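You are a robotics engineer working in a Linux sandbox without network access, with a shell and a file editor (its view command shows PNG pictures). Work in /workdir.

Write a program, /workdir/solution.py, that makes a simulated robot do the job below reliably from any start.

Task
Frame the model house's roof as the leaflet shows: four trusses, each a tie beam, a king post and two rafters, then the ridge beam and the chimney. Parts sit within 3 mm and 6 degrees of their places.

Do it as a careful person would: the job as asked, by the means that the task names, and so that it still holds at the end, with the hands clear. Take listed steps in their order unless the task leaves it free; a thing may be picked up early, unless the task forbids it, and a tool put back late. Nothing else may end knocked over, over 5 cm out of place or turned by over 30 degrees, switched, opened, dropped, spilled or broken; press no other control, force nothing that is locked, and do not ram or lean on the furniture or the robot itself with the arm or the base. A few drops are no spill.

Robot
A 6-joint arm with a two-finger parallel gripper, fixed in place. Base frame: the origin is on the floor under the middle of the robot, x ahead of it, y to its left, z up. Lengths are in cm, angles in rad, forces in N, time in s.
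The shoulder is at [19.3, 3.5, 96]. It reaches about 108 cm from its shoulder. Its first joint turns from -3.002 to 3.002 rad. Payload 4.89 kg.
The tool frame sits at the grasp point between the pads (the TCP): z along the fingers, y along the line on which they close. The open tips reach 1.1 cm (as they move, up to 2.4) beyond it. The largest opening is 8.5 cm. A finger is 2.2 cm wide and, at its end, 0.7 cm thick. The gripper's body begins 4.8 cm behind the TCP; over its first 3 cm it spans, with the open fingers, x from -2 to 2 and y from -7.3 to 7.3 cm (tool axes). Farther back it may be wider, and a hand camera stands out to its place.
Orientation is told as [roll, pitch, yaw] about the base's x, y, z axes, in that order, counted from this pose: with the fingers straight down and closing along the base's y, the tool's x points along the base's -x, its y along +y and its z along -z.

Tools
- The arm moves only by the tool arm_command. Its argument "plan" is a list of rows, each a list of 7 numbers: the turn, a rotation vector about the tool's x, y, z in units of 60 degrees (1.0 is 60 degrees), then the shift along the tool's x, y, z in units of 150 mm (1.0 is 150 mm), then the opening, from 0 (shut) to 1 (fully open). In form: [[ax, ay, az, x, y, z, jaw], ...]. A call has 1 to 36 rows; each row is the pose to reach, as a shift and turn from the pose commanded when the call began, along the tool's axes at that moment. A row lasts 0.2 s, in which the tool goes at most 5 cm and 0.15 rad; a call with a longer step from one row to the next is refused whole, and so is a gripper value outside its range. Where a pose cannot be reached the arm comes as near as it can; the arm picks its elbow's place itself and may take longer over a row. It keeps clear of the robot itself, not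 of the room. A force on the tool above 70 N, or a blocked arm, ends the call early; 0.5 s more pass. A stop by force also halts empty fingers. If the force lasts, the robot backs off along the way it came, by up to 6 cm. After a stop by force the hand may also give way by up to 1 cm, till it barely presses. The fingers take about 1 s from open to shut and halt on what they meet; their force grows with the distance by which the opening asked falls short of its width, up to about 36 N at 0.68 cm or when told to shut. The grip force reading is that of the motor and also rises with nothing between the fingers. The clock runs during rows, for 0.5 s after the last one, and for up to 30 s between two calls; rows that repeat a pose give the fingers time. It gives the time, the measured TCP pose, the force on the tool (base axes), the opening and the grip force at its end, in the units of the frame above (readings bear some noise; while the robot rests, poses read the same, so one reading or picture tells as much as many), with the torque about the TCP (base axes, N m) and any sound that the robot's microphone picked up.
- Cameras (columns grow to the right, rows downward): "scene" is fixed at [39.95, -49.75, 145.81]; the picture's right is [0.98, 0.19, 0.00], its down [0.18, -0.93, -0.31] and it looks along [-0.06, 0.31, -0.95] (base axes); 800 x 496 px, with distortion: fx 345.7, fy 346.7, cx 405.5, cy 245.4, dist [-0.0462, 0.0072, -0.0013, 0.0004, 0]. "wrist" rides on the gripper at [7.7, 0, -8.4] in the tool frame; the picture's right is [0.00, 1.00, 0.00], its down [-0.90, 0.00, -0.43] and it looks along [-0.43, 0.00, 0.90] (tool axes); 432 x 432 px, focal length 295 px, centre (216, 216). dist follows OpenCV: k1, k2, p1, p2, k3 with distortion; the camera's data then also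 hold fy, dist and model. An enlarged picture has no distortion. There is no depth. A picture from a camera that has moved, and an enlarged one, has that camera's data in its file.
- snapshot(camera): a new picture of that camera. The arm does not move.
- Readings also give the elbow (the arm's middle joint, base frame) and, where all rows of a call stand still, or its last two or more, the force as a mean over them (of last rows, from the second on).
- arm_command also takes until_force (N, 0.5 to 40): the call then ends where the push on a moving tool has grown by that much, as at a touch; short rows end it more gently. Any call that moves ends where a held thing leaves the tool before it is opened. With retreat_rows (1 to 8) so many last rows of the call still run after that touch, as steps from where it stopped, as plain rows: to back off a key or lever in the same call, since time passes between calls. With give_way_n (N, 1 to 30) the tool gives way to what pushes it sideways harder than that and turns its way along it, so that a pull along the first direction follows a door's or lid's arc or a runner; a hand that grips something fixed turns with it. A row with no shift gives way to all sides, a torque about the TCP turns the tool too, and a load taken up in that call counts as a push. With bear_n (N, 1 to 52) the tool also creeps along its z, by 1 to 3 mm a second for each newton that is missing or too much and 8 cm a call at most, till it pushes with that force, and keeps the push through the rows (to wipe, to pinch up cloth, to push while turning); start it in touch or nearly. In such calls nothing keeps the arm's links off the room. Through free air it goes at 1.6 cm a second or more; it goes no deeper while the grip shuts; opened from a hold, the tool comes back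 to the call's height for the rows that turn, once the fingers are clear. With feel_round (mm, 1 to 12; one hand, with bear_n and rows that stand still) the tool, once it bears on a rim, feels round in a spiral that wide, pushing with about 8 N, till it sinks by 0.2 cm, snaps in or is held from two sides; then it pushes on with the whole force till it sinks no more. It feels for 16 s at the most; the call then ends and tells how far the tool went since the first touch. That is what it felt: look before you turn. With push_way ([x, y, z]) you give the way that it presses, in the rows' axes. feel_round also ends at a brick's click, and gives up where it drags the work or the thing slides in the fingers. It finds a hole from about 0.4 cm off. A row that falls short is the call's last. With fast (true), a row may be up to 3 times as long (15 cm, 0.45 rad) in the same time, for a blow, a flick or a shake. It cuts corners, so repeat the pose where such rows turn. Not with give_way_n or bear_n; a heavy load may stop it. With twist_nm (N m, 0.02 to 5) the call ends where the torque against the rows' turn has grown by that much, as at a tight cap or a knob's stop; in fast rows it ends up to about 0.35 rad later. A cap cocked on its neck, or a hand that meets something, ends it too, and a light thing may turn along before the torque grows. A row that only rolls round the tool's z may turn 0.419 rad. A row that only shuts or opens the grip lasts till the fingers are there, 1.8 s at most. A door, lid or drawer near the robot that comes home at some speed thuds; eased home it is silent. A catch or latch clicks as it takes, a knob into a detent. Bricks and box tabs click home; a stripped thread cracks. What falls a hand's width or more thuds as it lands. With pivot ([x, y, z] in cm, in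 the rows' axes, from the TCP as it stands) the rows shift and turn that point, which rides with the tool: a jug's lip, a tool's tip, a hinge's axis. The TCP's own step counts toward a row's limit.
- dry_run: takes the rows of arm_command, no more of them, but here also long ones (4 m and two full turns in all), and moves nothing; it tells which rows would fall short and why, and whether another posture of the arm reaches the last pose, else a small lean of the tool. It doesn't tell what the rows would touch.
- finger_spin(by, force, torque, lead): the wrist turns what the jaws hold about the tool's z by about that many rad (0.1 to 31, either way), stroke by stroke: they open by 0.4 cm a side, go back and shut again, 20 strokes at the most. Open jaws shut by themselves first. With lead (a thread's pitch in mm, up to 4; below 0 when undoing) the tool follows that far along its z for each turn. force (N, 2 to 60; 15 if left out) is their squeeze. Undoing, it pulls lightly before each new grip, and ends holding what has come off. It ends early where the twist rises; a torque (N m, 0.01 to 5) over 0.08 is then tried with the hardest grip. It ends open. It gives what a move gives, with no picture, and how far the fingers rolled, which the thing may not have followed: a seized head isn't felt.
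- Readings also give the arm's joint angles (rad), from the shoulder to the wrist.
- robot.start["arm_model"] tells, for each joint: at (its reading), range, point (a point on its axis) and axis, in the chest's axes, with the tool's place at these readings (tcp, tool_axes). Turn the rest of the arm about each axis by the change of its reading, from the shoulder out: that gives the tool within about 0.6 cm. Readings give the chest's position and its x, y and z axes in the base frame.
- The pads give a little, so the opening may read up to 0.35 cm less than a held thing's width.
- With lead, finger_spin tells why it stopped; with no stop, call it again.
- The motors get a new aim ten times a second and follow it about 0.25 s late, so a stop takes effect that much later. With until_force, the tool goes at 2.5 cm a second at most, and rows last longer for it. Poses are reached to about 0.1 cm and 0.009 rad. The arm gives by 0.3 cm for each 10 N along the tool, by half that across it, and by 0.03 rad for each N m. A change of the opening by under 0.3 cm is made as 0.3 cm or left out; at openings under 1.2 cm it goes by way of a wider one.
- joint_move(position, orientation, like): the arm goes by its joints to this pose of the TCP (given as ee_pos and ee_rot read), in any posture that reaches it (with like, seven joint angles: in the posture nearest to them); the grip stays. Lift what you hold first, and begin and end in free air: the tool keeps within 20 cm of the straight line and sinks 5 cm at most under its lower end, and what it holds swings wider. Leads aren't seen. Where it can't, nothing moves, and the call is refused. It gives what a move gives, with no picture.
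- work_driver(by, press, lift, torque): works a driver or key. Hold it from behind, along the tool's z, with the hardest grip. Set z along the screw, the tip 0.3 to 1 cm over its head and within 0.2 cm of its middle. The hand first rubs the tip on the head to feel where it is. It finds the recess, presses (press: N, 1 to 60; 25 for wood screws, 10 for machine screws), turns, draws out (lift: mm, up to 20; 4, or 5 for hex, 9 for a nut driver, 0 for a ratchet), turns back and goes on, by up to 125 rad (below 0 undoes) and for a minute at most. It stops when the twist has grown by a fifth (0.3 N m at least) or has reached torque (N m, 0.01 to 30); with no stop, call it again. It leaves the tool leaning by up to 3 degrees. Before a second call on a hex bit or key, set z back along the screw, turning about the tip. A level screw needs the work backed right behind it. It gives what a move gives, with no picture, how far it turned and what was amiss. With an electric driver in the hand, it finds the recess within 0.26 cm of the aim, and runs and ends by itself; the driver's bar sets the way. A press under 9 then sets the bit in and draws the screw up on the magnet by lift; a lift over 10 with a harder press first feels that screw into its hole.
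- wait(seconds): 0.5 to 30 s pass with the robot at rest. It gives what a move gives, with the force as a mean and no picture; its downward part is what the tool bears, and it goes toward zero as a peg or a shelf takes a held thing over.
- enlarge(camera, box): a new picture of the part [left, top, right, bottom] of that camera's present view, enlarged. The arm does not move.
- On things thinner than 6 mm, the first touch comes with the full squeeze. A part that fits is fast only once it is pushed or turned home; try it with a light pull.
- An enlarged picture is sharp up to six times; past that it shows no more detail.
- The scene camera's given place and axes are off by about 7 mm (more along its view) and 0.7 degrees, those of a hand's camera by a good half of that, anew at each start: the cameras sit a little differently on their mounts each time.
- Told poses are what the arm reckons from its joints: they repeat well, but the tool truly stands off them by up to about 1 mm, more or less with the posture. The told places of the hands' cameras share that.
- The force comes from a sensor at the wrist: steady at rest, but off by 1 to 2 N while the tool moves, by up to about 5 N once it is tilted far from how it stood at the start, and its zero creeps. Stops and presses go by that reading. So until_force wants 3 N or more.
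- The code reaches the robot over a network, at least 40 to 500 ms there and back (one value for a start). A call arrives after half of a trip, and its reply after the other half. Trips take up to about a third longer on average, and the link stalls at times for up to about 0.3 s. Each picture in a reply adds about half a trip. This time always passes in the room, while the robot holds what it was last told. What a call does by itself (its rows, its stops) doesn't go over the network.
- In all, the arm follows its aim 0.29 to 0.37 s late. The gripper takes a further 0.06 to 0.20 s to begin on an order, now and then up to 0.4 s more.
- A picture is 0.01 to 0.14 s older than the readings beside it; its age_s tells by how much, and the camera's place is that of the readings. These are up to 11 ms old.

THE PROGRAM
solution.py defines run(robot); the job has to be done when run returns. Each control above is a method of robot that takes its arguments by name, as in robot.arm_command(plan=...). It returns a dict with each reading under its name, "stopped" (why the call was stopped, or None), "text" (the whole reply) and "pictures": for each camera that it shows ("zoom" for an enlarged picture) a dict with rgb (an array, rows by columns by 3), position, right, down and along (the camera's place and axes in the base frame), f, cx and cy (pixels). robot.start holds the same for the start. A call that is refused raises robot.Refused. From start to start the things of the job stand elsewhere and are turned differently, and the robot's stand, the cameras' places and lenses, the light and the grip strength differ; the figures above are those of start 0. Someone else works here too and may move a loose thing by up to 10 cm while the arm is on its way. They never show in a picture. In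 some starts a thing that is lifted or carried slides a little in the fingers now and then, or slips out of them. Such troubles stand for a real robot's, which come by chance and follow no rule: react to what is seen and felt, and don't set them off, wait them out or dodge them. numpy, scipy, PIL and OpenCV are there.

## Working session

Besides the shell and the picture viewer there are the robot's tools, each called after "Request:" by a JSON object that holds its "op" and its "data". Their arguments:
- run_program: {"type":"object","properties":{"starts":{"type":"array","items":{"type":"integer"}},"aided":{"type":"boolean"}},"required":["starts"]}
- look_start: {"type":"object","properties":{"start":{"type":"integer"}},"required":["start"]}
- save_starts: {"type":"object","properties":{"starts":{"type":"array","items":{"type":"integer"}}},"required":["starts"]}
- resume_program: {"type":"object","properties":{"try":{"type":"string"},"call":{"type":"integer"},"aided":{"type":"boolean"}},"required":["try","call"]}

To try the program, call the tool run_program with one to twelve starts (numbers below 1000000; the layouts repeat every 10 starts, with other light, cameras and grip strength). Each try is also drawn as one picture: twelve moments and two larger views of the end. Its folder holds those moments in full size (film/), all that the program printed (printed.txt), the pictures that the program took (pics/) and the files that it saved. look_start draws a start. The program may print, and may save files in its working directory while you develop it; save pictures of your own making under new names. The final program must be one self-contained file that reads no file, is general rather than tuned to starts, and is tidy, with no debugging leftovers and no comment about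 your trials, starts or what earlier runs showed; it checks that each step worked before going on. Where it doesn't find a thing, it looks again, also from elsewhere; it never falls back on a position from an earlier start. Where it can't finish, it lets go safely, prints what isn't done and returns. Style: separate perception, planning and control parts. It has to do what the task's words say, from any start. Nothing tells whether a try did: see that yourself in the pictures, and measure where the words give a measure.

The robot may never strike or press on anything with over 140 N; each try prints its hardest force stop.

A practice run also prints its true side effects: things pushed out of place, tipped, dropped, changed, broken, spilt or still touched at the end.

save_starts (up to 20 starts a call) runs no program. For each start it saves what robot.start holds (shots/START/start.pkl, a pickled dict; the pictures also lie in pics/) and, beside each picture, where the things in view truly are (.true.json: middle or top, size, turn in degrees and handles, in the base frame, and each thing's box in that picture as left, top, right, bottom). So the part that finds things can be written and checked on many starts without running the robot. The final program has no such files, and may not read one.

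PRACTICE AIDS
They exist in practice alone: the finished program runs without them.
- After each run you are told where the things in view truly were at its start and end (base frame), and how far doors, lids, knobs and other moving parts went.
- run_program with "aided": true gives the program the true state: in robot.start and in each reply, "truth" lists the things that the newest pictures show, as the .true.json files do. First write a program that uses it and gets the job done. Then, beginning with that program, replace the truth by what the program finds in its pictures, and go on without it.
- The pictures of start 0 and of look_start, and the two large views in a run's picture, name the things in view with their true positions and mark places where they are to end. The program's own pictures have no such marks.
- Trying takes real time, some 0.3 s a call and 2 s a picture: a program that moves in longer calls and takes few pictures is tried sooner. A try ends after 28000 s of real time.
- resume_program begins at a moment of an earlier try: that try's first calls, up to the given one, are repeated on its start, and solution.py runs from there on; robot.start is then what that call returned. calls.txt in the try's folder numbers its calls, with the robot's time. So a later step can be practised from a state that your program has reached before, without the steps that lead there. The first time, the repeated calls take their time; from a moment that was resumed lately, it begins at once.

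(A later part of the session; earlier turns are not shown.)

View /workdir/v/a50.png

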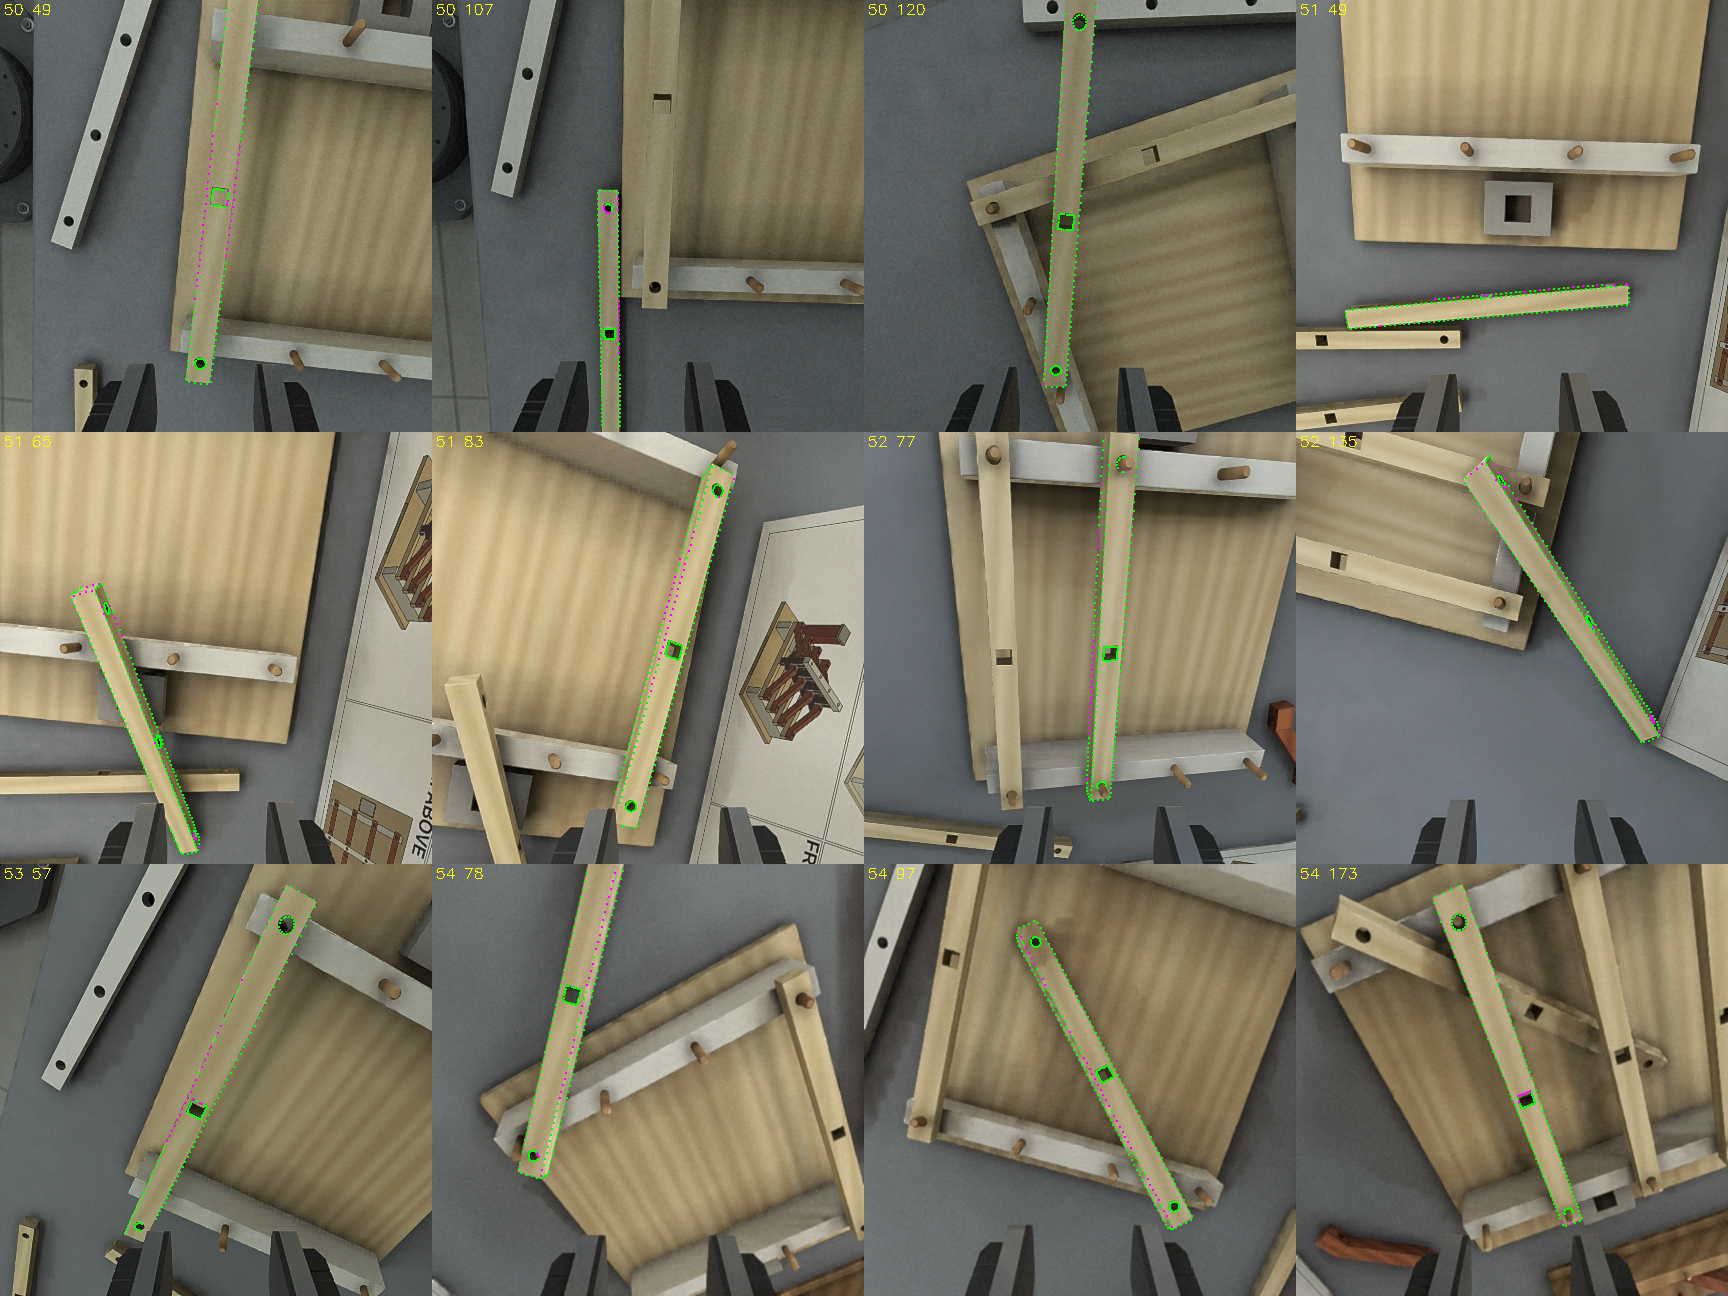

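```bash
cd /workdir && wc -l src/*.py && cat dev/cfg.txt && cat src/33_beams.py
```

```text
    19 src/00_head.py
   200 src/10_geometry.py
   221 src/20_kit.py
   208 src/30_fit.py
   196 src/32_find.py
    66 src/33_beams.py
   377 src/34_scene.py
   212 src/40_motion.py
   342 src/50_plan.py
   128 src/60_control.py
   147 src/70_survey.py
   268 src/80_job.py
  2384 total
dict(setbacks=12,upto=4,sab={'tie':.6},sabmax=3,sabat=(.3,1.0))


# ======================================================================================================
# Perception: finding a beam by its straight edges, where it lies on things of its own colour
# ======================================================================================================

def straight_edges(view, paint, known):
    """The long straight edges along a paint that no known thing accounts for, each as the rays through its ends."""
    grey = np.clip(170 * np.log((view.tones[..., 0] + 20) / 62), 0, 255).astype(np.uint8)
    found = cv2.createLineSegmentDetector().detect(grey)[0]
    ends = np.zeros((0, 2, 2)) if found is None else found.reshape(-1, 2, 2).astype(float)
    samples = ends[:, :1] + np.linspace(0, 1, 9)[:, None] * (ends[:, 1:] - ends[:, :1])
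    drawn = np.vstack([np.zeros((1, 2))] + [trace.search(0.1).pixels for trace in traces(known, [view], known)])
    u, v = np.clip(samples / 2, 0, view.size // 2 - 1).astype(int).T
    painted = cv2.dilate(view.paints[paint], np.ones((3, 3)))[v, u].mean(0) > 0.5
    unknown = (cKDTree(drawn).query(samples)[0] < 0.008 * view.f).mean(1) < 0.75
    return unit(view.rays(ends[painted & unknown & (np.linalg.norm(ends[:, 1] - ends[:, 0], axis=1) > 0.07 * view.f)]))


def lines_in_space(views, kind, known, low, high):
    """Lines in free space on which straight edges of several views agree, the best first.

    Each is a pose with its x axis along the line, and how far the edges reach along that.
    """
    eyes, length = [view.T[:3, 3] + view.offset for view in views], np.ptp(SHAPES[kind].corners[:, 0])
    edges = [straight_edges(view, LOOKS[kind][0], known) for view in views]
    normals, found = [unit(np.cross(rays[:, 0], rays[:, 1])) for rays in edges], [np.zeros((0, 2, 3))]
    for a, b in itertools.combinations(range(len(views)), 2):
        i, j = np.nonzero(np.abs(normals[a] @ normals[b].T) < 0.99)
        depth = (normals[b][j] @ (eyes[b] - eyes[a]))[:, None] / ((edges[a][i] * normals[b][j, None]).sum(2) + 1e-12)
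        ends = eyes[a] + depth[..., None] * edges[a][i]
        found.append(ends[((ends > low) & (ends < high)).all((1, 2)) & (np.linalg.norm(ends[:, 1] - ends[:, 0], axis=1) < length)])
    ends = np.vstack(found)
    middles, along, marks = ends.mean(1), unit(ends[:, 1] - ends[:, 0]), np.arange(-length, length, 0.5)
    seen = np.zeros((len(ends), len(marks)))
    for eye, rays in zip(eyes, edges):
        normal, covered = np.cross(middles - eye, along), np.zeros(seen.shape, bool)
        i, j = np.nonzero((np.abs(np.einsum("ik,jek->ije", normal, rays)) < 0.14).all(2))
        across = np.cross(rays[j], normal[i, None])
        places = (across * (eye - middles[i, None])).sum(2) / ((across * along[i, None]).sum(2) + 1e-12)
        np.logical_or.at(covered, i, (marks > places.min(1)[:, None]) & (marks < places.max(1)[:, None]))
        seen += covered
    support = np.maximum(seen - 1, 0).sum(1)
    while len(support) and support.max() > 12:
        best = support.argmax()
        T, reach = frame(Z, along[best], middles[best]) @ turn(Y, -np.pi / 2), marks[seen[best] > 1][[0, -1]]
        support[np.linalg.norm(apply(inv(T), ends)[..., 1:], axis=2).max(1) < 0.6] = 0
        points = apply(T, np.outer(np.linspace(*reach, 9), X))
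        if np.median(np.min([body.shape.depth(apply(inv(body.T), points)) for body in known], axis=0)) > 0.3:
            yield T, reach


def beams(views, kind, known, low, high):
    """For each of the likeliest lines, the pose of a beam that has it for an edge and fits the pictures best."""
    half = SHAPES[kind].corners.max(0)

    def best(poses):
        bodies = [Body(kind, T) for T in poses]
        body = max(bodies, key=lambda body: tally([body], views, known).sum(1) @ (1, -0.4))
        fit({body: NUDGED}, views, known, FROM_NEAR[1:], drift=0)
        return body.T

    for T, (first, last) in itertools.islice(lines_in_space(views, kind, known, low, high), 8):
        T = best(T @ shift((first + last) / 2, 0, 0) @ turn(X, roll) @ shift(0, half[1], half[2]) for roll in np.arange(0, 360, 15) * DEG)
        play = abs(half[0] - (last - first) / 2) + 1
        yield best(T @ shift(x, 0, 0) @ twin for x in np.arange(-play, play, 0.3) for twin in (np.eye(4), LOOKALIKES[kind]))
```

```bash
cd /workdir && cat src/34_scene.py
```

```text
# ======================================================================================================
# Perception: keeping track of the table
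# ======================================================================================================

FROM_AFAR, FROM_NEAR = (1.4, 1.0, 0.6), (0.35, 0.25, 0.15, 0.1)
BORNE_OUT, CERTAIN = 0.52, 0.7
LEAST_CONVICTION, MOST_CONVICTION = 5.0, 15.0
TRACKED = {"house": 0.5, "holder": 0.7}
UPRIGHT = np.array([1.0, 1.0, 1.0, 0.001, 0.001, 0.1])
NUDGED = np.array([0.15, 0.15, 0.15, 0.03, 0.03, 0.03])
SOCKETED = np.array([0.15, 0.15, 0.02, 0.03, 0.03, 0.03])
PLAY = np.array([0.05, 0.05, 0.03, 0.008, 0.008, 0.015])
DRAGGED = np.array([0.15, 0.15, 0.02, 0.0005, 0.0005, 0.01])
GRIPPED = np.array([0.1, 0.05, 0.06, 0.005, 0.012, 0.005])
SLID = np.array([1.0, 0.05, 0.6, 0.005, 0.25, 0.005])
# How a load may have slid between the pads, each with the reaches of the search for its edges.
SLIDES = [(np.eye(4), FROM_NEAR)] + [(turn(Y, angle), (0.25, 0.25, 0.15, 0.1)) for angle in np.linspace(-0.3, 0.3, 16)] + [
    (shift(x, 0, z) @ turn(Y, angle), (0.45, 0.45) + FROM_NEAR) for angle in (0, -0.15, 0.15, -0.3, 0.3, -0.5, 0.5)
    for x, z in ((0, 0), (-0.6, 0), (0.6, 0), (0, 0.6))]
SPOT = Shape([box(-1, 1, -1, 1, 0, 1)])
LAYOUT_ORDER = ("leaflet", "chimney", "rack", "post", "stand", "holder", "tie", "ridge", "rafter")


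def leeway(body):
    """How far a body that has not been disturbed may be from where it is thought to be."""
    return FLAT if body.flat else SOCKETED if body.sunk else NUDGED


def paint_agreement(body, views, others):
    """The share of a body's visible probes that show its paint, and how many views' worth of them are visible."""
    probes = apply(body.T, probes_of(body.kind)[0] + body.shape.centre)
    paint, in_front, _ = LOOKS[body.kind]
    good = total = 0.0
    for view in views:
        shown = view.shows(probes, [b for b in (*view.riders, *others) if b is not body])
        u, v = np.round(view.project(probes[shown])[0] / 2).astype(int).T
        shares = view.paints
        good += shares[paint][v, u].sum()
        total += shown.sum() - 0.8 * sum(shares[other][v, u].sum() for other in in_front)
    return good / max(total, 1e-9), total / len(probes)


def clearance(body, others):
    """How far a body is from the nearest of the others; below zero where it reaches into one."""
    near = [b for b in others if b is not body and np.linalg.norm(b.middle - body.middle) < b.shape.radius + body.shape.radius]
    points = apply(body.T, body.shape.surface[::3])
    gaps = [(b.shape.depth(apply(inv(b.T), points)).min(), b.kind in ("stand", "holder", "house")) for b in near]
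    return min([9.0] + [max(gap, -0.3) if has_sockets else gap for gap, has_sockets in gaps])


@functools.lru_cache(None)
def resting_faces(kind, slope=0.0):
    """The planes on which a thing can lie still, even on such a slope."""
    shape = SHAPES[kind]
    weight, planes = shape.surface.mean(0), faces_of(shape.corners)[0]
    heights = -(planes[:, :3] @ weight + planes[:, 3])
    cosines = planes[:, :3] @ planes[:, :3].T
    steepest = cosines + slope * np.sqrt(np.maximum(1 - cosines ** 2, 0))
    return planes[(heights[:, None] * steepest <= heights + 1e-6).all(1)]


class Scene:
    """All that is known to stand on the table, and the load: a body whose pose is given in the tool frame."""

    def __init__(self):
        self.bodies, self.lost, self.built = [], [], {}
        self.house = self.table = self.bounds = self.ground = self.load = None

    def of_kind(self, kind):
        return [body for body in self.bodies if body.kind == kind]

    def loose_parts(self):
        return [body for body in self.bodies if body.kind in PARTS and not body.bearer]

    def missing(self, kind):
        return COUNTS[kind] - len(self.of_kind(kind)) - (self.load is not None and self.load.kind == kind)

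    def open_places(self):
        """What is left of the leaflet's first unfinished step."""
        return next(filter(None, ([place for place in step if place not in self.built] for step in STEPS)), [])

    def remove(self, body):
        self.bodies.remove(body)
        self.built = {place: part for place, part in self.built.items() if part is not body}

    def lose(self, body):
        """A thing is not where it was. Its old place stays barred till it is found."""
        self.remove(body)
        self.lost.append(body)

    def enter(self, part):
        """Counts a part as built in if it sits in an empty place; tells whether it does."""
        self.built = {place: body for place, body in self.built.items() if body is not part}
        part.bearer = None
        for place in itertools.chain(*STEPS):
            for T in place.poses if place.kind == part.kind and place not in self.built else ():
                seated = Body(part.kind, self.house.T @ T)
                if np.linalg.norm(seated.middle - part.middle) < 0.3 and apart(seated.T, part.T)[1] < 5 * DEG:
                    part.T, part.bearer, self.built[place] = part.T @ inv(T) @ place.T, self.house, part
        return part.bearer is not None

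    def play(self, place):
        """How far the parts that bear a place have it shifted and turned, in the house's frame."""
        if not place.joints:
            return np.eye(4)
        points = np.array([point for point, _ in place.joints])
        moved = np.array([apply(inv(self.house.T) @ self.built[below].T @ inv(below.T), point) if below else point
                          for point, below in place.joints]) - points
        middle, arms = points.mean(0), (points - points.mean(0)) * (1, 1, 0)
        yaw = np.cross(arms, moved)[:, 2].sum() / ((arms ** 2).sum() + 1e-9)
        return shift(middle + moved.mean(0) * (1, 1, 0)) @ turn(Z, yaw) @ shift(-middle)

    def merit(self, body, views, others):
        """How well the pictures, and the things around, bear a body out: 1 at best."""
        edges, _ = agreement(body, views, others)
        paint, seen = paint_agreement(body, views, others)
        merit = (0.6 * edges + 0.4 * paint) * min(1, 0.5 + seen)
        if body.kind not in PARTS:
            return merit
        height, gap = body.corners[:, 2].min() - self.table, clearance(body, others)
        return merit - 0.5 * max(0, -min(height, gap + 0.1) - 0.3) - 0.15 * np.clip(min(height, gap) - 0.6, 0, 2)

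    def settle(self, body, views):
        """Lays a part flat where it nearly is, unless the pictures tell otherwise."""
        planes = resting_faces(body.kind)
        plane = planes[(planes[:, :3] @ body.T[2, :3]).argmin()]
        axis, height = np.cross(body.T[:3, :3] @ plane[:3], -Z), -plane[:3] @ body.shape.centre - plane[3]
        floor = self.table + RACK_PLATE * (body.kind == "post" and plane[2] < -0.99)
        if np.linalg.norm(axis) < 7 * DEG and abs(body.middle[2] - height - floor) < 0.45:
            flat = Body(body.kind, shift(*body.middle[:2], floor + height) @ turn(unit(axis), np.arcsin(np.linalg.norm(axis)))
                        @ shift(-body.middle) @ body.T)
            others = [b for b in self.bodies if b is not body]
            fit({flat: FLAT}, views, others, FROM_NEAR, drift=0)
            if agreement(flat, views, others)[0] > agreement(body, views, others)[0] - 0.06:
                body.T, body.flat = flat.T, True
                return
        body.flat = False

    def take_up(self, part, tool, grasp):
        """Makes a part the load. The pads have squared it up between them; along them it sits as it lay."""
        error, pad = inv(tool) @ part.T @ grasp.T, np.array([0, 0, 1.5])
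        kept = shift(apply(error, pad) * (1, 0, 1)) @ turn(Y, rotation_vector(error)[1]) @ shift(-pad)
        self.remove(part)
        self.load, part.T, part.rides, part.examined, part.views = part, kept @ inv(grasp.T), True, False, []

    def set_down(self, T, sunk):
        """The load stands at T, so deep in a socket or on pegs."""
        part, self.load = self.load, None
        part.T, part.rides, part.flat, part.sunk, part.examined = T, False, False, sunk, True
        part.stays.append(T)
        self.bodies.append(part)
        return part

    def drop(self, tool):
        """The load has left the fingers, and is to be looked for on the table below them."""
        self.lost.append(Body(self.load.kind, shift(*apply(tool, self.load.middle)[:2], self.table), SPOT))
        self.load = None

    def tell_apart(self, body, views, spread, axes=np.eye(3)):
        """Turns a body the other way round, which looks much alike, if the views outweigh the earlier ones."""
        found = []
        for T in (body.T, body.T @ LOOKALIKES[body.kind]):
            body.T = T
            fit({body: spread}, views, self.bodies, (0.25, 0.15, 0.1), axes, drift=0)
            good, total = tally([body], views, self.bodies)
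            evidence = good[RIM] - 0.35 * total[RIM] - 0.65 * (total[CORNER] - good[CORNER])
            found.append((evidence, good.sum() > BORNE_OUT * total.sum(), body.T))
        (evidence, _, T), (twin_evidence, twin_fits, twin) = found
        lead = body.conviction + evidence - twin_evidence
        body.T = twin if lead < 0 and twin_fits else T
        body.conviction = np.clip(abs(lead) if twin_fits else lead, LEAST_CONVICTION, MOST_CONVICTION)

    def best_of(self, kind, poses, views, spread, others):
        rivals = [Body(kind, T) for T in poses]
        for body in rivals:
            if spread is FLAT:
                body.T[2, 3] += self.table + RACK_PLATE * (kind == "post") - body.corners[:, 2].min()
            fit({body: spread}, views, others, (2.5,) * (LOOKS[kind][2] >= 1) + FROM_AFAR + FROM_NEAR, drift=0)
        merits = [self.merit(body, views, others) for body in rivals]
        return rivals[np.argmax(merits)], max(merits)

    def detect(self, kind, views, low, high, any_way):
        """Looks for the missing things of a kind between two corners of the table, and adds those that it finds."""
        top = 22 if any_way or kind == "leaflet" else SHAPES[kind].corners[:, 2].max() + 1
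        added = []
        while self.missing(kind) > 0:
            found = []
            groups = guesses(views, kind, self.bodies, (*low, self.table), (*high, self.table + top), any_way)
            for _, poses in itertools.islice(groups, self.missing(kind) + 4):
                body, merit = self.best_of(kind, poses, views, FREE if any_way else FLAT, self.bodies)
                found.append((merit, body))
            fresh = []
            for merit, body in sorted(found, key=lambda pair: -pair[0]):
                clear = clearance(body, fresh) > 1.0
                if merit > max(BORNE_OUT, max(m for m, _ in found) - 0.15) and clear and self.missing(kind) > 0:
                    body.flat, body.merit, body.conviction = not any_way, merit, LEAST_CONVICTION * (not any_way)
                    if any_way:
                        self.settle(body, views)
                    self.bodies.append(body)
                    fresh.append(body)
            if not fresh:
                break
            added += fresh
        for body in added:
            same = [lost for lost in self.lost if lost.kind == kind]
            if same:
                self.lost.remove(min(same, key=lambda lost: np.linalg.norm(lost.middle - body.middle)))
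        return added

    def move(self, body, T):
        motion = T @ inv(body.T)
        for carried in [body] + [b for b in self.bodies if b.bearer is body]:
            carried.T = motion @ carried.T

    def confirm(self, body, views):
        """Refits a body to fresh views, from farther off if need be; tells whether they bear it out."""
        others, found = [b for b in self.bodies if b is not body], []
        for spread, reaches in ((leeway(body), FROM_NEAR), (FLAT if body.flat else FREE, FROM_AFAR + FROM_NEAR)):
            trial = Body(body.kind, body.T)
            fit({trial: spread}, views, others, reaches, drift=0)
            found.append((self.merit(trial, views, others), trial.T))
            if found[0][0] > CERTAIN:
                break
        body.merit, T = max(found, key=lambda pair: pair[0])
        if body.merit > BORNE_OUT:
            self.move(body, T)
        return body.merit > BORNE_OUT

    def relocate(self, body, views, radius):
        """Searches afresh around a body, and moves it to any pose that the views bear out better."""
        others, any_way = [b for b in self.bodies if b is not body and b.bearer is not body], body.kind in PARTS
        low, high = (*(body.middle[:2] - radius), self.table), (*(body.middle[:2] + radius), self.table + 18)
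        for _, poses in itertools.islice(guesses(views, body.kind, others or [body], low, high, any_way), 3):
            rival, merit = self.best_of(body.kind, poses, views, FREE if any_way else FLAT, others)
            if merit > max(body.merit + 0.03, BORNE_OUT) and np.abs(rival.middle - body.middle).max() < radius - body.shape.radius / 2:
                self.move(body, rival.T)
                body.merit, body.conviction = merit, 0.0

    def examine(self, body, views):
        """Refits a body to close views from several sides; tells whether they bear it out."""
        body.flat = body.kind not in PARTS
        self.confirm(body, views)
        if body.merit < CERTAIN:
            self.relocate(body, views, body.shape.radius + (10 if body is self.house else 3))
        if body.merit > BORNE_OUT - 0.1 * body.flat:
            fit({body: FLAT if body.flat else FREE}, views, self.bodies, FROM_NEAR)
            body.merit = self.merit(body, views, self.bodies)
        if body.merit < BORNE_OUT:
            return False
        if body.kind in PARTS:
            self.settle(body, views)
        if body.kind in LOOKALIKES and not body.bearer:
            self.tell_apart(body, views, FLAT if body.flat else FREE)
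        body.examined, body.views = True, views
        self.enter(body)
        return True

    def follow(self, body, view):
        """Refits a body to one fresh view, and to the last ones too if it has not moved since."""
        before = body.T
        if not self.confirm(body, [view]):
            return False
        distance, angle = apart(before @ shift(body.shape.centre), body.T @ shift(body.shape.centre))
        if distance > 0.5 or angle > 0.1:
            body.views, body.examined = [], False
        if body.kind in ("tie", "ridge") and body.flat and not body.examined and body.merit > CERTAIN:
            self.tell_apart(body, [view], FLAT)
        if body.views and not body.flat:
            fit({body: leeway(body)}, body.views + [view], self.bodies, FROM_NEAR[1:])
        body.views = body.views[-2:] + [view]
        return True

    def review(self, views):
        """Follows up the loose things that fresh views do not show where they were."""
        for body in [b for b in self.bodies if not b.bearer and b is not self.house]:
            paint, seen = paint_agreement(body, views, self.bodies)
            if seen > 0.7 and paint < 0.4 and not self.confirm(body, views):
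                self.lose(body)

    def take_stock(self, views):
        """Refits all loose things to views of the whole table, and looks for those that are missing."""
        for body in [b for b in self.bodies if not b.bearer and b is not self.house]:
            body.examined, body.views = False, []
            if not self.confirm(body, views) and paint_agreement(body, views, self.bodies)[1] > 0.7:
                self.lose(body)
        for kind in LAYOUT_ORDER:
            self.detect(kind, views, *self.bounds, kind in PARTS)

    def track(self, support, views):
        """Refits a support, and each part built into it within its play.

        Tells the share of the outlines, or of the pegs and holes if that is less, that the views bear out.
        """
        parts = dict(self.built) if support is self.house else {}
        spreads, start, found = {support: DRAGGED, **{part: PLAY for part in parts.values()}}, support.T, []
        for aside in (np.zeros(3), *rings(0, 0, [(0.3, 0)], 4)):
            support.T = start @ shift(aside)
            for place, part in parts.items():
                part.T = support.T @ place.T
            for view in views:
                view.offset = np.zeros(3)
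            fit(spreads, views, self.bodies, FROM_NEAR)
            good, total = tally(spreads, views, self.bodies)
            share = min((good.sum() + 10) / (total.sum() + 10), (good[1:].sum() + 5) / (total[1:].sum() + 5))
            found.append((share - 0.03 * aside.any(), [body.T for body in spreads], [view.offset for view in views]))
            if share > TRACKED[support.kind] + 0.15:
                break
        share, poses, offsets = max(found, key=lambda entry: entry[0])
        for body, T in zip(spreads, poses):
            body.T = T
        for view, offset in zip(views, offsets):
            view.offset = offset
        return share

    def track_load(self, view):
        """Refits the load, which may have slid between the pads; tells whether the picture bears it out.

        Where little of the load shows, it is taken to sit as it did.
        """
        load, rider, axes, found = self.load, view.riders[-1], view.tool[:3, :3], []
        pad, size = shift(0, 0, 1.5), 0.25 * (load.shape.edge_kind != PEG).sum()
        for number, (slide, reaches) in enumerate(SLIDES):
            rider.T = view.tool @ pad @ slide @ inv(pad) @ load.T
            fit({rider: SLID if number else GRIPPED}, [view], self.bodies, reaches, axes)
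            good, total = tally([rider], [view], self.bodies).sum(1) / size
            distance, angle = apart(view.tool @ pad, rider.T @ inv(load.T) @ pad)
            bonus = 0.06 * (number == 0)
            found.append((good - 0.6 * total + bonus / 2 - 0.1 * angle - 0.03 * distance, (good + bonus) / (total + 0.06), rider.T))
            if number == 0 and found[0][1] > 0.9:
                break
        _, load.merit, rider.T = max(found, key=lambda entry: entry[0])
        if rider.kind in LOOKALIKES and not load.examined:
            self.tell_apart(rider, [view], GRIPPED, axes)
        load.T, load.conviction, load.examined = inv(view.tool) @ rider.T, rider.conviction, True
        return load.merit > 0.4

    def find_house(self, views, height):
        """Looks for the house on a table that lies somewhere below the given height; tells whether it is there."""
        views[0].lens.table_colour = table_colour(views)
        ground = np.vstack([view.T[:3, 3] + ray * (height - 30 - view.T[2, 3]) / ray[2] for view in views
                            for ray in view.rays(view.size * np.array([(0, 0), (1, 0), (0, 0.7), (1, 0.7)]))])
        groups = guesses(views, "house", [], (*ground.min(0)[:2], height - 45), (*ground.max(0)[:2], height - 12), False)
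        found = [self.best_of("house", poses, views, 2 * UPRIGHT, []) for _, poses in itertools.islice(groups, 5)]
        house, merit = max(found, key=lambda pair: pair[1], default=(None, 0))
        if merit > 0.6:
            self.house, self.bodies, self.table = house, [house], house.T[2, 3]
        return merit > 0.6

    def calibrate(self, views):
        """Finds the camera's true seat from the fingertips, which ride with it, and from the house, which does not.

        Tells whether the views then agree on the house.
        """
        lens, house = views[0].lens, self.house
        wide = [view for view in views if view.f < 1.01 * lens.f]
        lens.table_colour = table_colour(sorted(wide, key=lambda view: np.linalg.norm(view.T[:3, 3] - house.middle))[:6])
        pads = {Body("pads", view.tool, pads_shape(view.gap), rides=True): np.zeros(6) for view in wide[1::3]}
        for body, view in zip(pads, wide[1::3]):
            view.riders.append(body)
        fit(pads, wide[1::3], [], (1.5, 1.2, 1.0, 0.6, 0.3, 0.2, 0.1, 0.1), lens_spread=np.repeat((0.6, 0.0), 3))
        house.T = self.best_of("house", [house.T, house.T @ shift(-1.75, 0, 0) @ turn(Z, np.pi) @ shift(1.75, 0, 0),
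                                         house.T @ turn(Z, np.pi)], views, UPRIGHT, [])[0].T
        fit({house: UPRIGHT, **pads}, views, [], (0.45, 0.45, 0.35, 0.3, 0.2, 0.15, 0.1, 0.1, 0.1),
            lens_spread=np.repeat((0.3, 0.01), 3))
        self.table = house.T[2, 3]
        eyes = np.array([view.T[:2, 3] for view in views] + [house.middle[:2]])
        self.bounds = np.minimum(eyes.min(0) - 16, house.middle[:2] - 50), np.maximum(eyes.max(0) + 16, house.middle[:2] + 50)
        return self.merit(house, views, []) > 0.6

    def detect_layout(self, views):
        """Finds what is missing of the things as they are laid out; the table is known to reach as far as they do."""
        for kind in LAYOUT_ORDER:
            for body in self.detect(kind, views, *self.bounds, kind == "rafter"):
                body.sunk = POST_TENON * (kind == "post")
        self.ground = ConvexHull(np.vstack([body.corners[:, :2] for body in self.bodies if body.kind != "leaflet"]))
```

```bash
cd /workdir && cat src/70_survey.py src/80_job.py
```

```text
# ======================================================================================================
# The job: looking around
# ======================================================================================================

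MOST_ZOOM, SAFE_HEIGHT, MOST_DOUBTS = 2.5, 16.0, 3


class Surveyor:
    """Takes the hand and its camera around the table, and keeps the scene up to date.

    Doubts gather with each setback; when they are too many, the whole table is looked at anew.
    """

    def __init__(self, robot):
        self.arm, self.scene, self.kinematics = Arm(robot), Scene(), Kinematics(robot.start)
        self.lens = Lens(robot.start["pictures"]["wrist"], self.arm.tool)
        self.planner = Planner(self.kinematics, self.lens, self.scene)
        self.scene.table, self.doubts = self.arm.tool[2, 3] - 24, 0
        self.staggers = itertools.cycle((0.5, -0.25, 0.25, -0.5, 0.0))

    @property
    def gap(self):
        return round(self.arm.gap if self.scene.load else self.arm.opening, 1)

    def climb(self, height):
        """Takes the hand so much higher, and nearer to the robot if the arm is at full stretch."""
        T = self.kinematics.setting_out(self.arm.aim).raised(self.arm.aim, height) if height > 0 else None
        if T is not None:
            self.arm.feel(T, force=20)

    def go(self, T):
        """Takes the hand to a pose by a clear way."""
        arm, safe_height = self.arm, self.scene.table + SAFE_HEIGHT
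        legs = self.planner.way(arm.aim, T, self.gap)
        if legs is None and arm.aim[2, 3] < safe_height + 10:
            self.climb(5)
            legs = self.planner.way(arm.aim, T, self.gap)
        if legs and arm.follow(legs, safe_height):
            return
        self.planner.failed.append(T)
        if legs is None:
            raise NoWay("no clear way for the arm")
        self.doubts = MOST_DOUBTS
        self.climb(4)
        raise Setback("the arm was stopped on its way")

    def look(self, points=None):
        """A view from where the hand is, enlarged as far as some points allow."""
        zoom, centre = 1.0, None
        if points is not None:
            pixels = self.lens.pixels(apply(inv(self.arm.tool), points))
            zoom = min(MOST_ZOOM, self.lens.size / (1.15 * np.ptp(pixels, axis=0).max() + 30))
            centre = (pixels.min(0) + pixels.max(0)) / 2
        view, load = View(self.arm.photograph(zoom, centre), self.lens, self.arm.gap), self.scene.load
        if load:
            view.riders.append(load.at(view.tool @ load.T))
        return view

    def tour(self, poses, points=None):
        """Views from those of some poses that the arm has a way to."""
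        for T in poses:
            try:
                self.go(T)
            except NoWay:
                continue
            yield self.look(points)

    def look_round(self, points, count, distance, subject=None, taken=()):
        """Views of some points from different sides."""
        views = list(self.tour(self.planner.viewpoints(points, count, distance, self.arm.aim, self.gap, subject, taken), points))
        if not views:
            raise Setback("no place to look from")
        return views

    def view_house(self, count):
        house = self.scene.house
        return self.look_round(np.vstack([body.corners for body in (house, *self.scene.built.values())]), count, 36, house)

    def view_table(self, stagger):
        """Views that cover the table around the house."""
        return list(self.tour(self.planner.survey(self.arm.aim, self.gap, stagger)))

    def find_house(self):
        """Sweeps the camera across the front of the robot till the house shows."""
        height, views = self.scene.table + 27, []
        bearings = (-28, 0, 28, 56)[::1 if self.kinematics.bearing(self.arm.tool[:3, 3]) < 14 * DEG else -1]
        stops = [(b, 50) for b in (*bearings, 84, -56)] + [(b, 64) for b in range(-42, 71, 28)]
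        for view in self.tour(self.planner.overhead(bearing * DEG, reach, 0, height) for bearing, reach in stops):
            views.append(view)
            if len(views) > 1 and self.scene.find_house(views[-2:], height):
                return views
        raise Setback("the house is not to be seen")

    def survey(self):
        """Finds the house, the camera's true seat and all that stands on the table."""
        self.arm.opening, self.lens.error = FULL_GAP, np.eye(4)
        views = self.find_house() + self.view_house(4) + self.view_table(0.0)
        if not self.scene.calibrate(views):
            raise Setback("the views do not agree on the house")
        self.scene.detect_layout(views)
        for body in [body for body in self.scene.bodies if body.merit < CERTAIN and body.kind != "leaflet"]:
            self.inspect(body)
        if any(self.scene.missing(kind) for kind in COUNTS):
            self.scene.detect_layout(views + self.view_table(next(self.staggers)))

    def inspect(self, body):
        """Has a close look at a thing from several sides; tells whether it is there."""
        if body is self.scene.house:
            return self.scene.examine(body, self.view_house(4))
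        if self.scene.examine(body, self.look_round(body.corners, 2, 14 + 1.6 * body.shape.radius, body)):
            return True
        self.scene.lose(body)
        return False

    def check_roof(self):
        """Sees whether all that was built still sits in its place; what bears a part that does is taken to do so too."""
        scene, views = self.scene, self.view_house(3)
        if scene.track(scene.house, views) < TRACKED["house"] and scene.examine(scene.house, views):
            scene.track(scene.house, views)
        for place, part in reversed(list(scene.built.items())):
            bears = any(below is place for above in scene.built for _, below in above.joints)
            if not bears and not (scene.confirm(part, views) and scene.enter(part)):
                self.inspect(part)
        return views

    def take_stock(self):
        """Looks at the house and the whole table anew."""
        self.doubts = 0
        self.scene.take_stock(self.check_roof() + self.view_table(next(self.staggers)))

    def search(self, kind):
        """Looks for a missing thing of a kind: around where it last was, and then all over the table."""
        scene, views = self.scene, []
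        for body in [body for body in scene.lost if body.kind == kind][:1]:
            for radius, count, distance in ((11, 3, 30), (22, 4, 40)):
                middle = np.r_[body.middle[:2], scene.table + 2]
                views += self.look_round(middle + rings(0, 0, [(radius, 0)], 12), count, distance, body, views)
                scene.review(views)
                if scene.detect(kind, views, middle[:2] - radius - 8, middle[:2] + radius + 8, kind in PARTS):
                    return
        missing = scene.missing(kind)
        self.take_stock()
        scene.lost = [body for body in scene.lost if body.kind != kind]
        if scene.missing(kind) >= missing:
            raise Setback(f"a {kind} is not to be found")


# ======================================================================================================
# The job: building
# ======================================================================================================

MOST_STEPS, MOST_SETBACKS = 200, 40
GOOD_ENOUGH = {"tie": 6.0, "post": 6.0, "rafter": 14.0, "ridge": 6.0, "chimney": 6.0}
# Attempt by attempt, where to try for a socket and for a place: so far along the pads, and so far across them.
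SOCKET_PECKS = [[(0, 0)], [(0, 0), (0, 0.08), (0, -0.08)], [(0.12, 0), (-0.12, 0), (0.25, 0), (-0.25, 0)],
                [(0.2, 0.08), (-0.2, -0.08), (0.2, -0.08), (-0.2, 0.08)], [(0.42, 0), (-0.42, 0), (0.6, 0), (-0.6, 0)]]
PLACE_PECKS = [(0, 0), (0, 0), (0.13, 0), (-0.13, 0), (0, 0.1), (0, -0.1), (0, 0)]
FREE_RUNNING = 2.8


class Builder(Surveyor):
    """Takes the parts to their places, one carry at a time."""

    def __init__(self, robot):
        super().__init__(robot)
        self.latest = self.attempt = self.rechecked = None
        self.checked = 0

    def advance(self, places):
        """Takes the part that is easiest to get one hop nearer to its place."""
        kind = places[0].kind
        queue = self.planner.queue(kind, self.latest)
        if not queue:
            return self.search(kind)
        routes = []
        for goals, by_table in ((places[:1], False), (places[:1], True), (places, True))[:len(places) + 1]:
            for part, toll in queue:
                if not part.examined and (kind == "rafter" or not part.flat) and (not self.inspect(part) or part.bearer):
                    return None
                hops, cost = self.planner.route(part, goals, by_table=by_table)
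                routes += [(cost + toll, part, hops[0])] if hops else []
                if cost + toll < GOOD_ENOUGH[kind] + 3 * by_table:
                    break
            if any(cost < GOOD_ENOUGH[kind] + 3 + 6 * by_table for cost, _, _ in routes):
                break
        if not routes:
            return self.drag([part for part, _ in queue])
        _, part, hop = min(routes, key=lambda route: route[0])
        self.take(part, hop)
        return self.put(hop)

    def drag(self, parts):
        """Draws one of some parts, which no grasp reaches, into the open under the shut fingertips."""
        arm = self.arm
        for part in parts:
            plan = self.planner.drag(part)
            if plan:
                break
        else:
            raise Setback(f"no {parts[0].kind} can be reached")
        (T, travel), arm.opening, self.latest = plan, 0.0, part
        self.go(shift(0, 0, 4) @ T)
        self.planner.failed.append(T)
        arm.feel(shift(0, 0, -0.5) @ T, force=3, step=0.3)
        arm.rub(shift(travel) @ arm.aim, 4.0)
        self.scene.move(part, shift((arm.tool - T)[:3, 3] * (1, 1, 0)) @ part.T)
        arm.rise(5)
        self.inspect(part)

    def take(self, part, hop):
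        """Takes a part from where it rests, and lifts it clear."""
        arm, scene, grasp = self.arm, self.scene, hop.grasp
        self.latest, self.attempt, arm.opening = part, part.T @ grasp.T, hop.to_take
        self.go(self.attempt @ shift(0, 0, -HOVER))
        view = self.look(part.corners)
        if not scene.follow(part, view) or part.merit < CERTAIN and not part.examined:
            self.inspect(part)
            raise Setback(f"a {part.kind} is not where it was")
        scene.review([view])
        T = view.place(part) @ grasp.T
        distance, angle = apart(self.attempt, T)
        if distance > 0.8 or angle > 0.12 or self.planner.space(part).hand_room(T, hop.to_take) < -0.1:
            raise Setback(f"a {part.kind} lies otherwise than thought")
        if not arm.feel(T @ shift(0, 0, 2 - HOVER), T) and apart(arm.tool, T)[0] > 0.5:
            self.back_out(part, "the fingers met something on their way to")
        arm.grip(0)
        if abs(arm.gap - grasp.width) > 0.25:
            arm.grip(hop.to_take)
            self.back_out(part, "the fingers did not close on")
        scene.take_up(part, arm.tool, grasp)
        arm.held_width = grasp.width
        if not arm.feel(shift(0, 0, LIFT + part.sunk) @ arm.aim, force=15):
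            arm.grip(hop.to_take)
            self.back_out(scene.set_down(arm.tool @ part.T, part.sunk), "something holds back")

    def back_out(self, part, trouble):
        self.arm.draw_back(HOVER)
        self.inspect(part)
        raise Setback(f"{trouble} a {part.kind}")

    def sight(self, station):
        """Looks at the load over its station; tells the tool pose that would set it down there."""
        scene, load, support = self.scene, self.scene.load, station.support
        view = self.look(np.vstack([apply(T, load.shape.corners) for T in (self.arm.tool @ load.T, station.T)]))
        if not scene.track_load(view):
            self.arm.rise(station.depth + 2)
            self.put_aside()
            raise Setback(f"the {load.kind} did not sit in the fingers as it should")
        if support is None:
            return station.T @ inv(load.T)
        if scene.track(support, [view]) < TRACKED[support.kind] * (0.5 if support is self.rechecked else 1):
            self.arm.rise(station.depth + 1)
            self.rechecked, self.attempt = support, self.attempt if support is self.rechecked else None
            self.inspect(support)
            raise Setback(f"the {support.kind} may have moved")
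        play = scene.play(station.place) if station.place else np.eye(4)
        return view.place(support) @ play @ station.local @ inv(load.T)

    def aim_for(self, hop):
        """As sight; and makes sure that the hand still has room if the load has slid in it."""
        T, space = self.sight(hop.station), self.planner.space()
        distance, angle = apart(T, hop.station.T @ hop.grasp.T)
        if (distance > 0.3 or angle > 0.05) and min(
                space.hand_room(T, hop.to_leave), space.hand_room(T, self.gap) - 0.15 * bool(hop.station.place)) < 0:
            raise Setback(f"the hand has no room to put the {self.scene.load.kind} down")
        return T

    def misfit(self, T):
        """How far the load's corners are, at most, from where they would be with the tool at T."""
        return np.abs(apply(self.arm.tool, self.scene.load.corners) - apply(T, self.scene.load.corners)).max(0)

    def put(self, hop):
        """Carries the load to its station, lets it down there and lets go."""
        arm, station = self.arm, hop.station
        self.attempt = station.T @ inv(self.scene.load.T)
        self.go(self.planner.lookout(station, self.gap))
        T = self.aim_for(hop)
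        self.go(shift(station.berth + (station.depth + LIFT) * Z) @ T)
        for attempt in range(len(PLACE_PECKS if station.place else SOCKET_PECKS)):
            near = arm.feel(shift(station.berth + (station.depth + 1.3) * Z) @ T, shift(0, 0, station.depth + 0.5) @ T, force=5)
            if near and self.let_down(self.sight(station) if station.support else T, station, attempt):
                return self.let_go(hop.to_leave, station)
            arm.rise(max(0.6, T[2, 3] + station.depth + 1.3 - arm.aim[2, 3]))
            T = self.aim_for(hop)
        raise Setback(f"the {self.scene.load.kind} does not go into its place")

    def peck(self, T, depth, aside, force):
        """Tries to get the load started on its pegs or in its hole, somewhat aside from T.

        Tells the tool pose that would then set it down, whether the tool got low enough, and the push and the twist on it.
        """
        arm, across = self.arm, unit(T[:3, 1] * (1, 1, 0))
        T = shift(aside[0] * np.cross(across, Z) + aside[1] * across) @ T
        if arm.aim[2, 3] < T[2, 3] + depth + 0.15:
            arm.feel(shift(0, 0, 0.3) @ arm.aim, shift(0, 0, depth + 0.2) @ T, force=5, step=0.2)
        elif self.misfit(T)[:2].max() > 0.06:
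            arm.feel(shift(0, 0, depth + 0.2) @ T, force=5, step=0.2)
        push, twist = arm.press(shift(0, 0, depth - 0.45) @ T, force, 0.14)
        return T, arm.tool[2, 3] - T[2, 3] < depth - 0.25, push, twist

    def thread(self, T, station, attempt):
        """Gets the load started at its station; tells the tool pose that then sets it down, or None."""
        most_twist = 0.2 + 0.05 * attempt
        if not station.place:
            for aside in SOCKET_PECKS[attempt]:
                spot, low, _, twist = self.peck(T, station.depth, aside, 5)
                if low:
                    return spot if twist < most_twist else None
            return None
        spot, low, push, twist = self.peck(T, station.depth, PLACE_PECKS[attempt], 12)
        if low and push < FREE_RUNNING and twist < most_twist:
            return spot
        if attempt >= (len(PLACE_PECKS) - 1 if low else 2):
            self.arm.feel_round()
            return T
        return None

    def let_down(self, T, station, attempt):
        """Brings the load down from just above its station; tells whether it went home."""
        T = self.thread(T, station, attempt) if station.support else T
        if T is None:
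            return False
        self.arm.press(shift(0, 0, -0.2) @ T, 12 if station.place else 5, 0.25)
        return (self.misfit(self.sight(station)) < (0.25 if station.place else (1.0, 1.0, 0.6))).all()

    def let_go(self, opening, station):
        """Opens the fingers, draws them back and sees how the part stands."""
        arm, scene = self.arm, self.scene
        arm.grip(opening)
        T = arm.tool @ scene.load.T @ station.sag
        if not station.place:
            T[2, 3] = station.settled.T[2, 3]
        part = self.latest = scene.set_down(T, 0.0 if station.place else station.depth)
        arm.draw_back(HOVER)
        seen = scene.follow(part, self.look(part.corners)) and (scene.enter(part) or not station.place)
        if not seen and not (self.inspect(part) and (part.bearer or not station.place)):
            raise Setback(f"the {part.kind} did not stay as it was put")
        self.rechecked, self.doubts = None, 0

    def put_aside(self):
        """Lays the load on a free stretch of the table, however it sits in the fingers."""
        self.go(self.planner.over_free_table(self.gap))
        self.lay_down()

    def lay_down(self):
        """Lowers the load till it rests on whatever is below, and lets go."""
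        arm = self.arm
        arm.feel(shift(0, 0, self.scene.table + fingertip(0) - arm.aim[2, 3]) @ arm.aim)
        arm.grip(min(FULL_GAP, arm.gap + 2))
        self.scene.drop(arm.tool)
        arm.draw_back(HOVER)

    def carry_on(self, places):
        """Finds a new route for a load whose first one has come to nothing."""
        load = self.scene.load
        part, held = load.at(self.arm.tool @ load.T), Grasp(inv(load.T), self.arm.held_width)
        for by_table in (False, True) if places[0].kind == load.kind else ():
            hops, _ = self.planner.route(part, places, held, by_table)
            if hops:
                return self.put(hops[0])
        return self.put_aside()

    def step(self):
        """Does what is most pressing; tells whether there was anything left to do."""
        scene, places, self.attempt = self.scene, self.scene.open_places(), None
        if scene.ground is None:
            self.survey()
        elif self.doubts >= MOST_DOUBTS:
            self.take_stock()
        elif scene.lost:
            self.search(scene.lost[0].kind)
        elif scene.load:
            self.carry_on(places)
        elif len(scene.built) != self.checked and (not places or places in STEPS):
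            self.check_roof()
            self.checked = len(scene.built)
        elif places:
            self.advance(places)
        else:
            return False
        return True

    def build(self):
        setbacks = 0
        for _ in range(MOST_STEPS):
            try:
                if setbacks >= MOST_SETBACKS or not self.step():
                    return
            except Slip as slip:
                print(f"Trying again: {slip}.")
                self.scene.drop(self.arm.tool)
                self.arm.grip(3.0)
            except (Setback, self.arm.robot.Refused) as trouble:
                print(f"Trying again: {trouble}.")
                self.planner.failed += [self.attempt] * (self.attempt is not None)
                setbacks, self.doubts = setbacks + 1, self.doubts + 1

    def finish(self):
        """Leaves the hand empty and clear, and says what is not done."""
        for release in (self.put_aside, self.lay_down):
            with contextlib.suppress(Setback, self.arm.robot.Refused):
                if self.scene.load:
                    release()
        with contextlib.suppress(Setback, self.arm.robot.Refused):
            self.climb(self.scene.table + SAFE_HEIGHT + 6 - self.arm.aim[2, 3])
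        undone = [place.name for step in STEPS for place in step if place not in self.scene.built]
        print(f"Not done: {', '.join(undone)}." if undone else "The roof is framed.")


def run(robot):
    builder = Builder(robot)
    builder.build()
    builder.finish()
```

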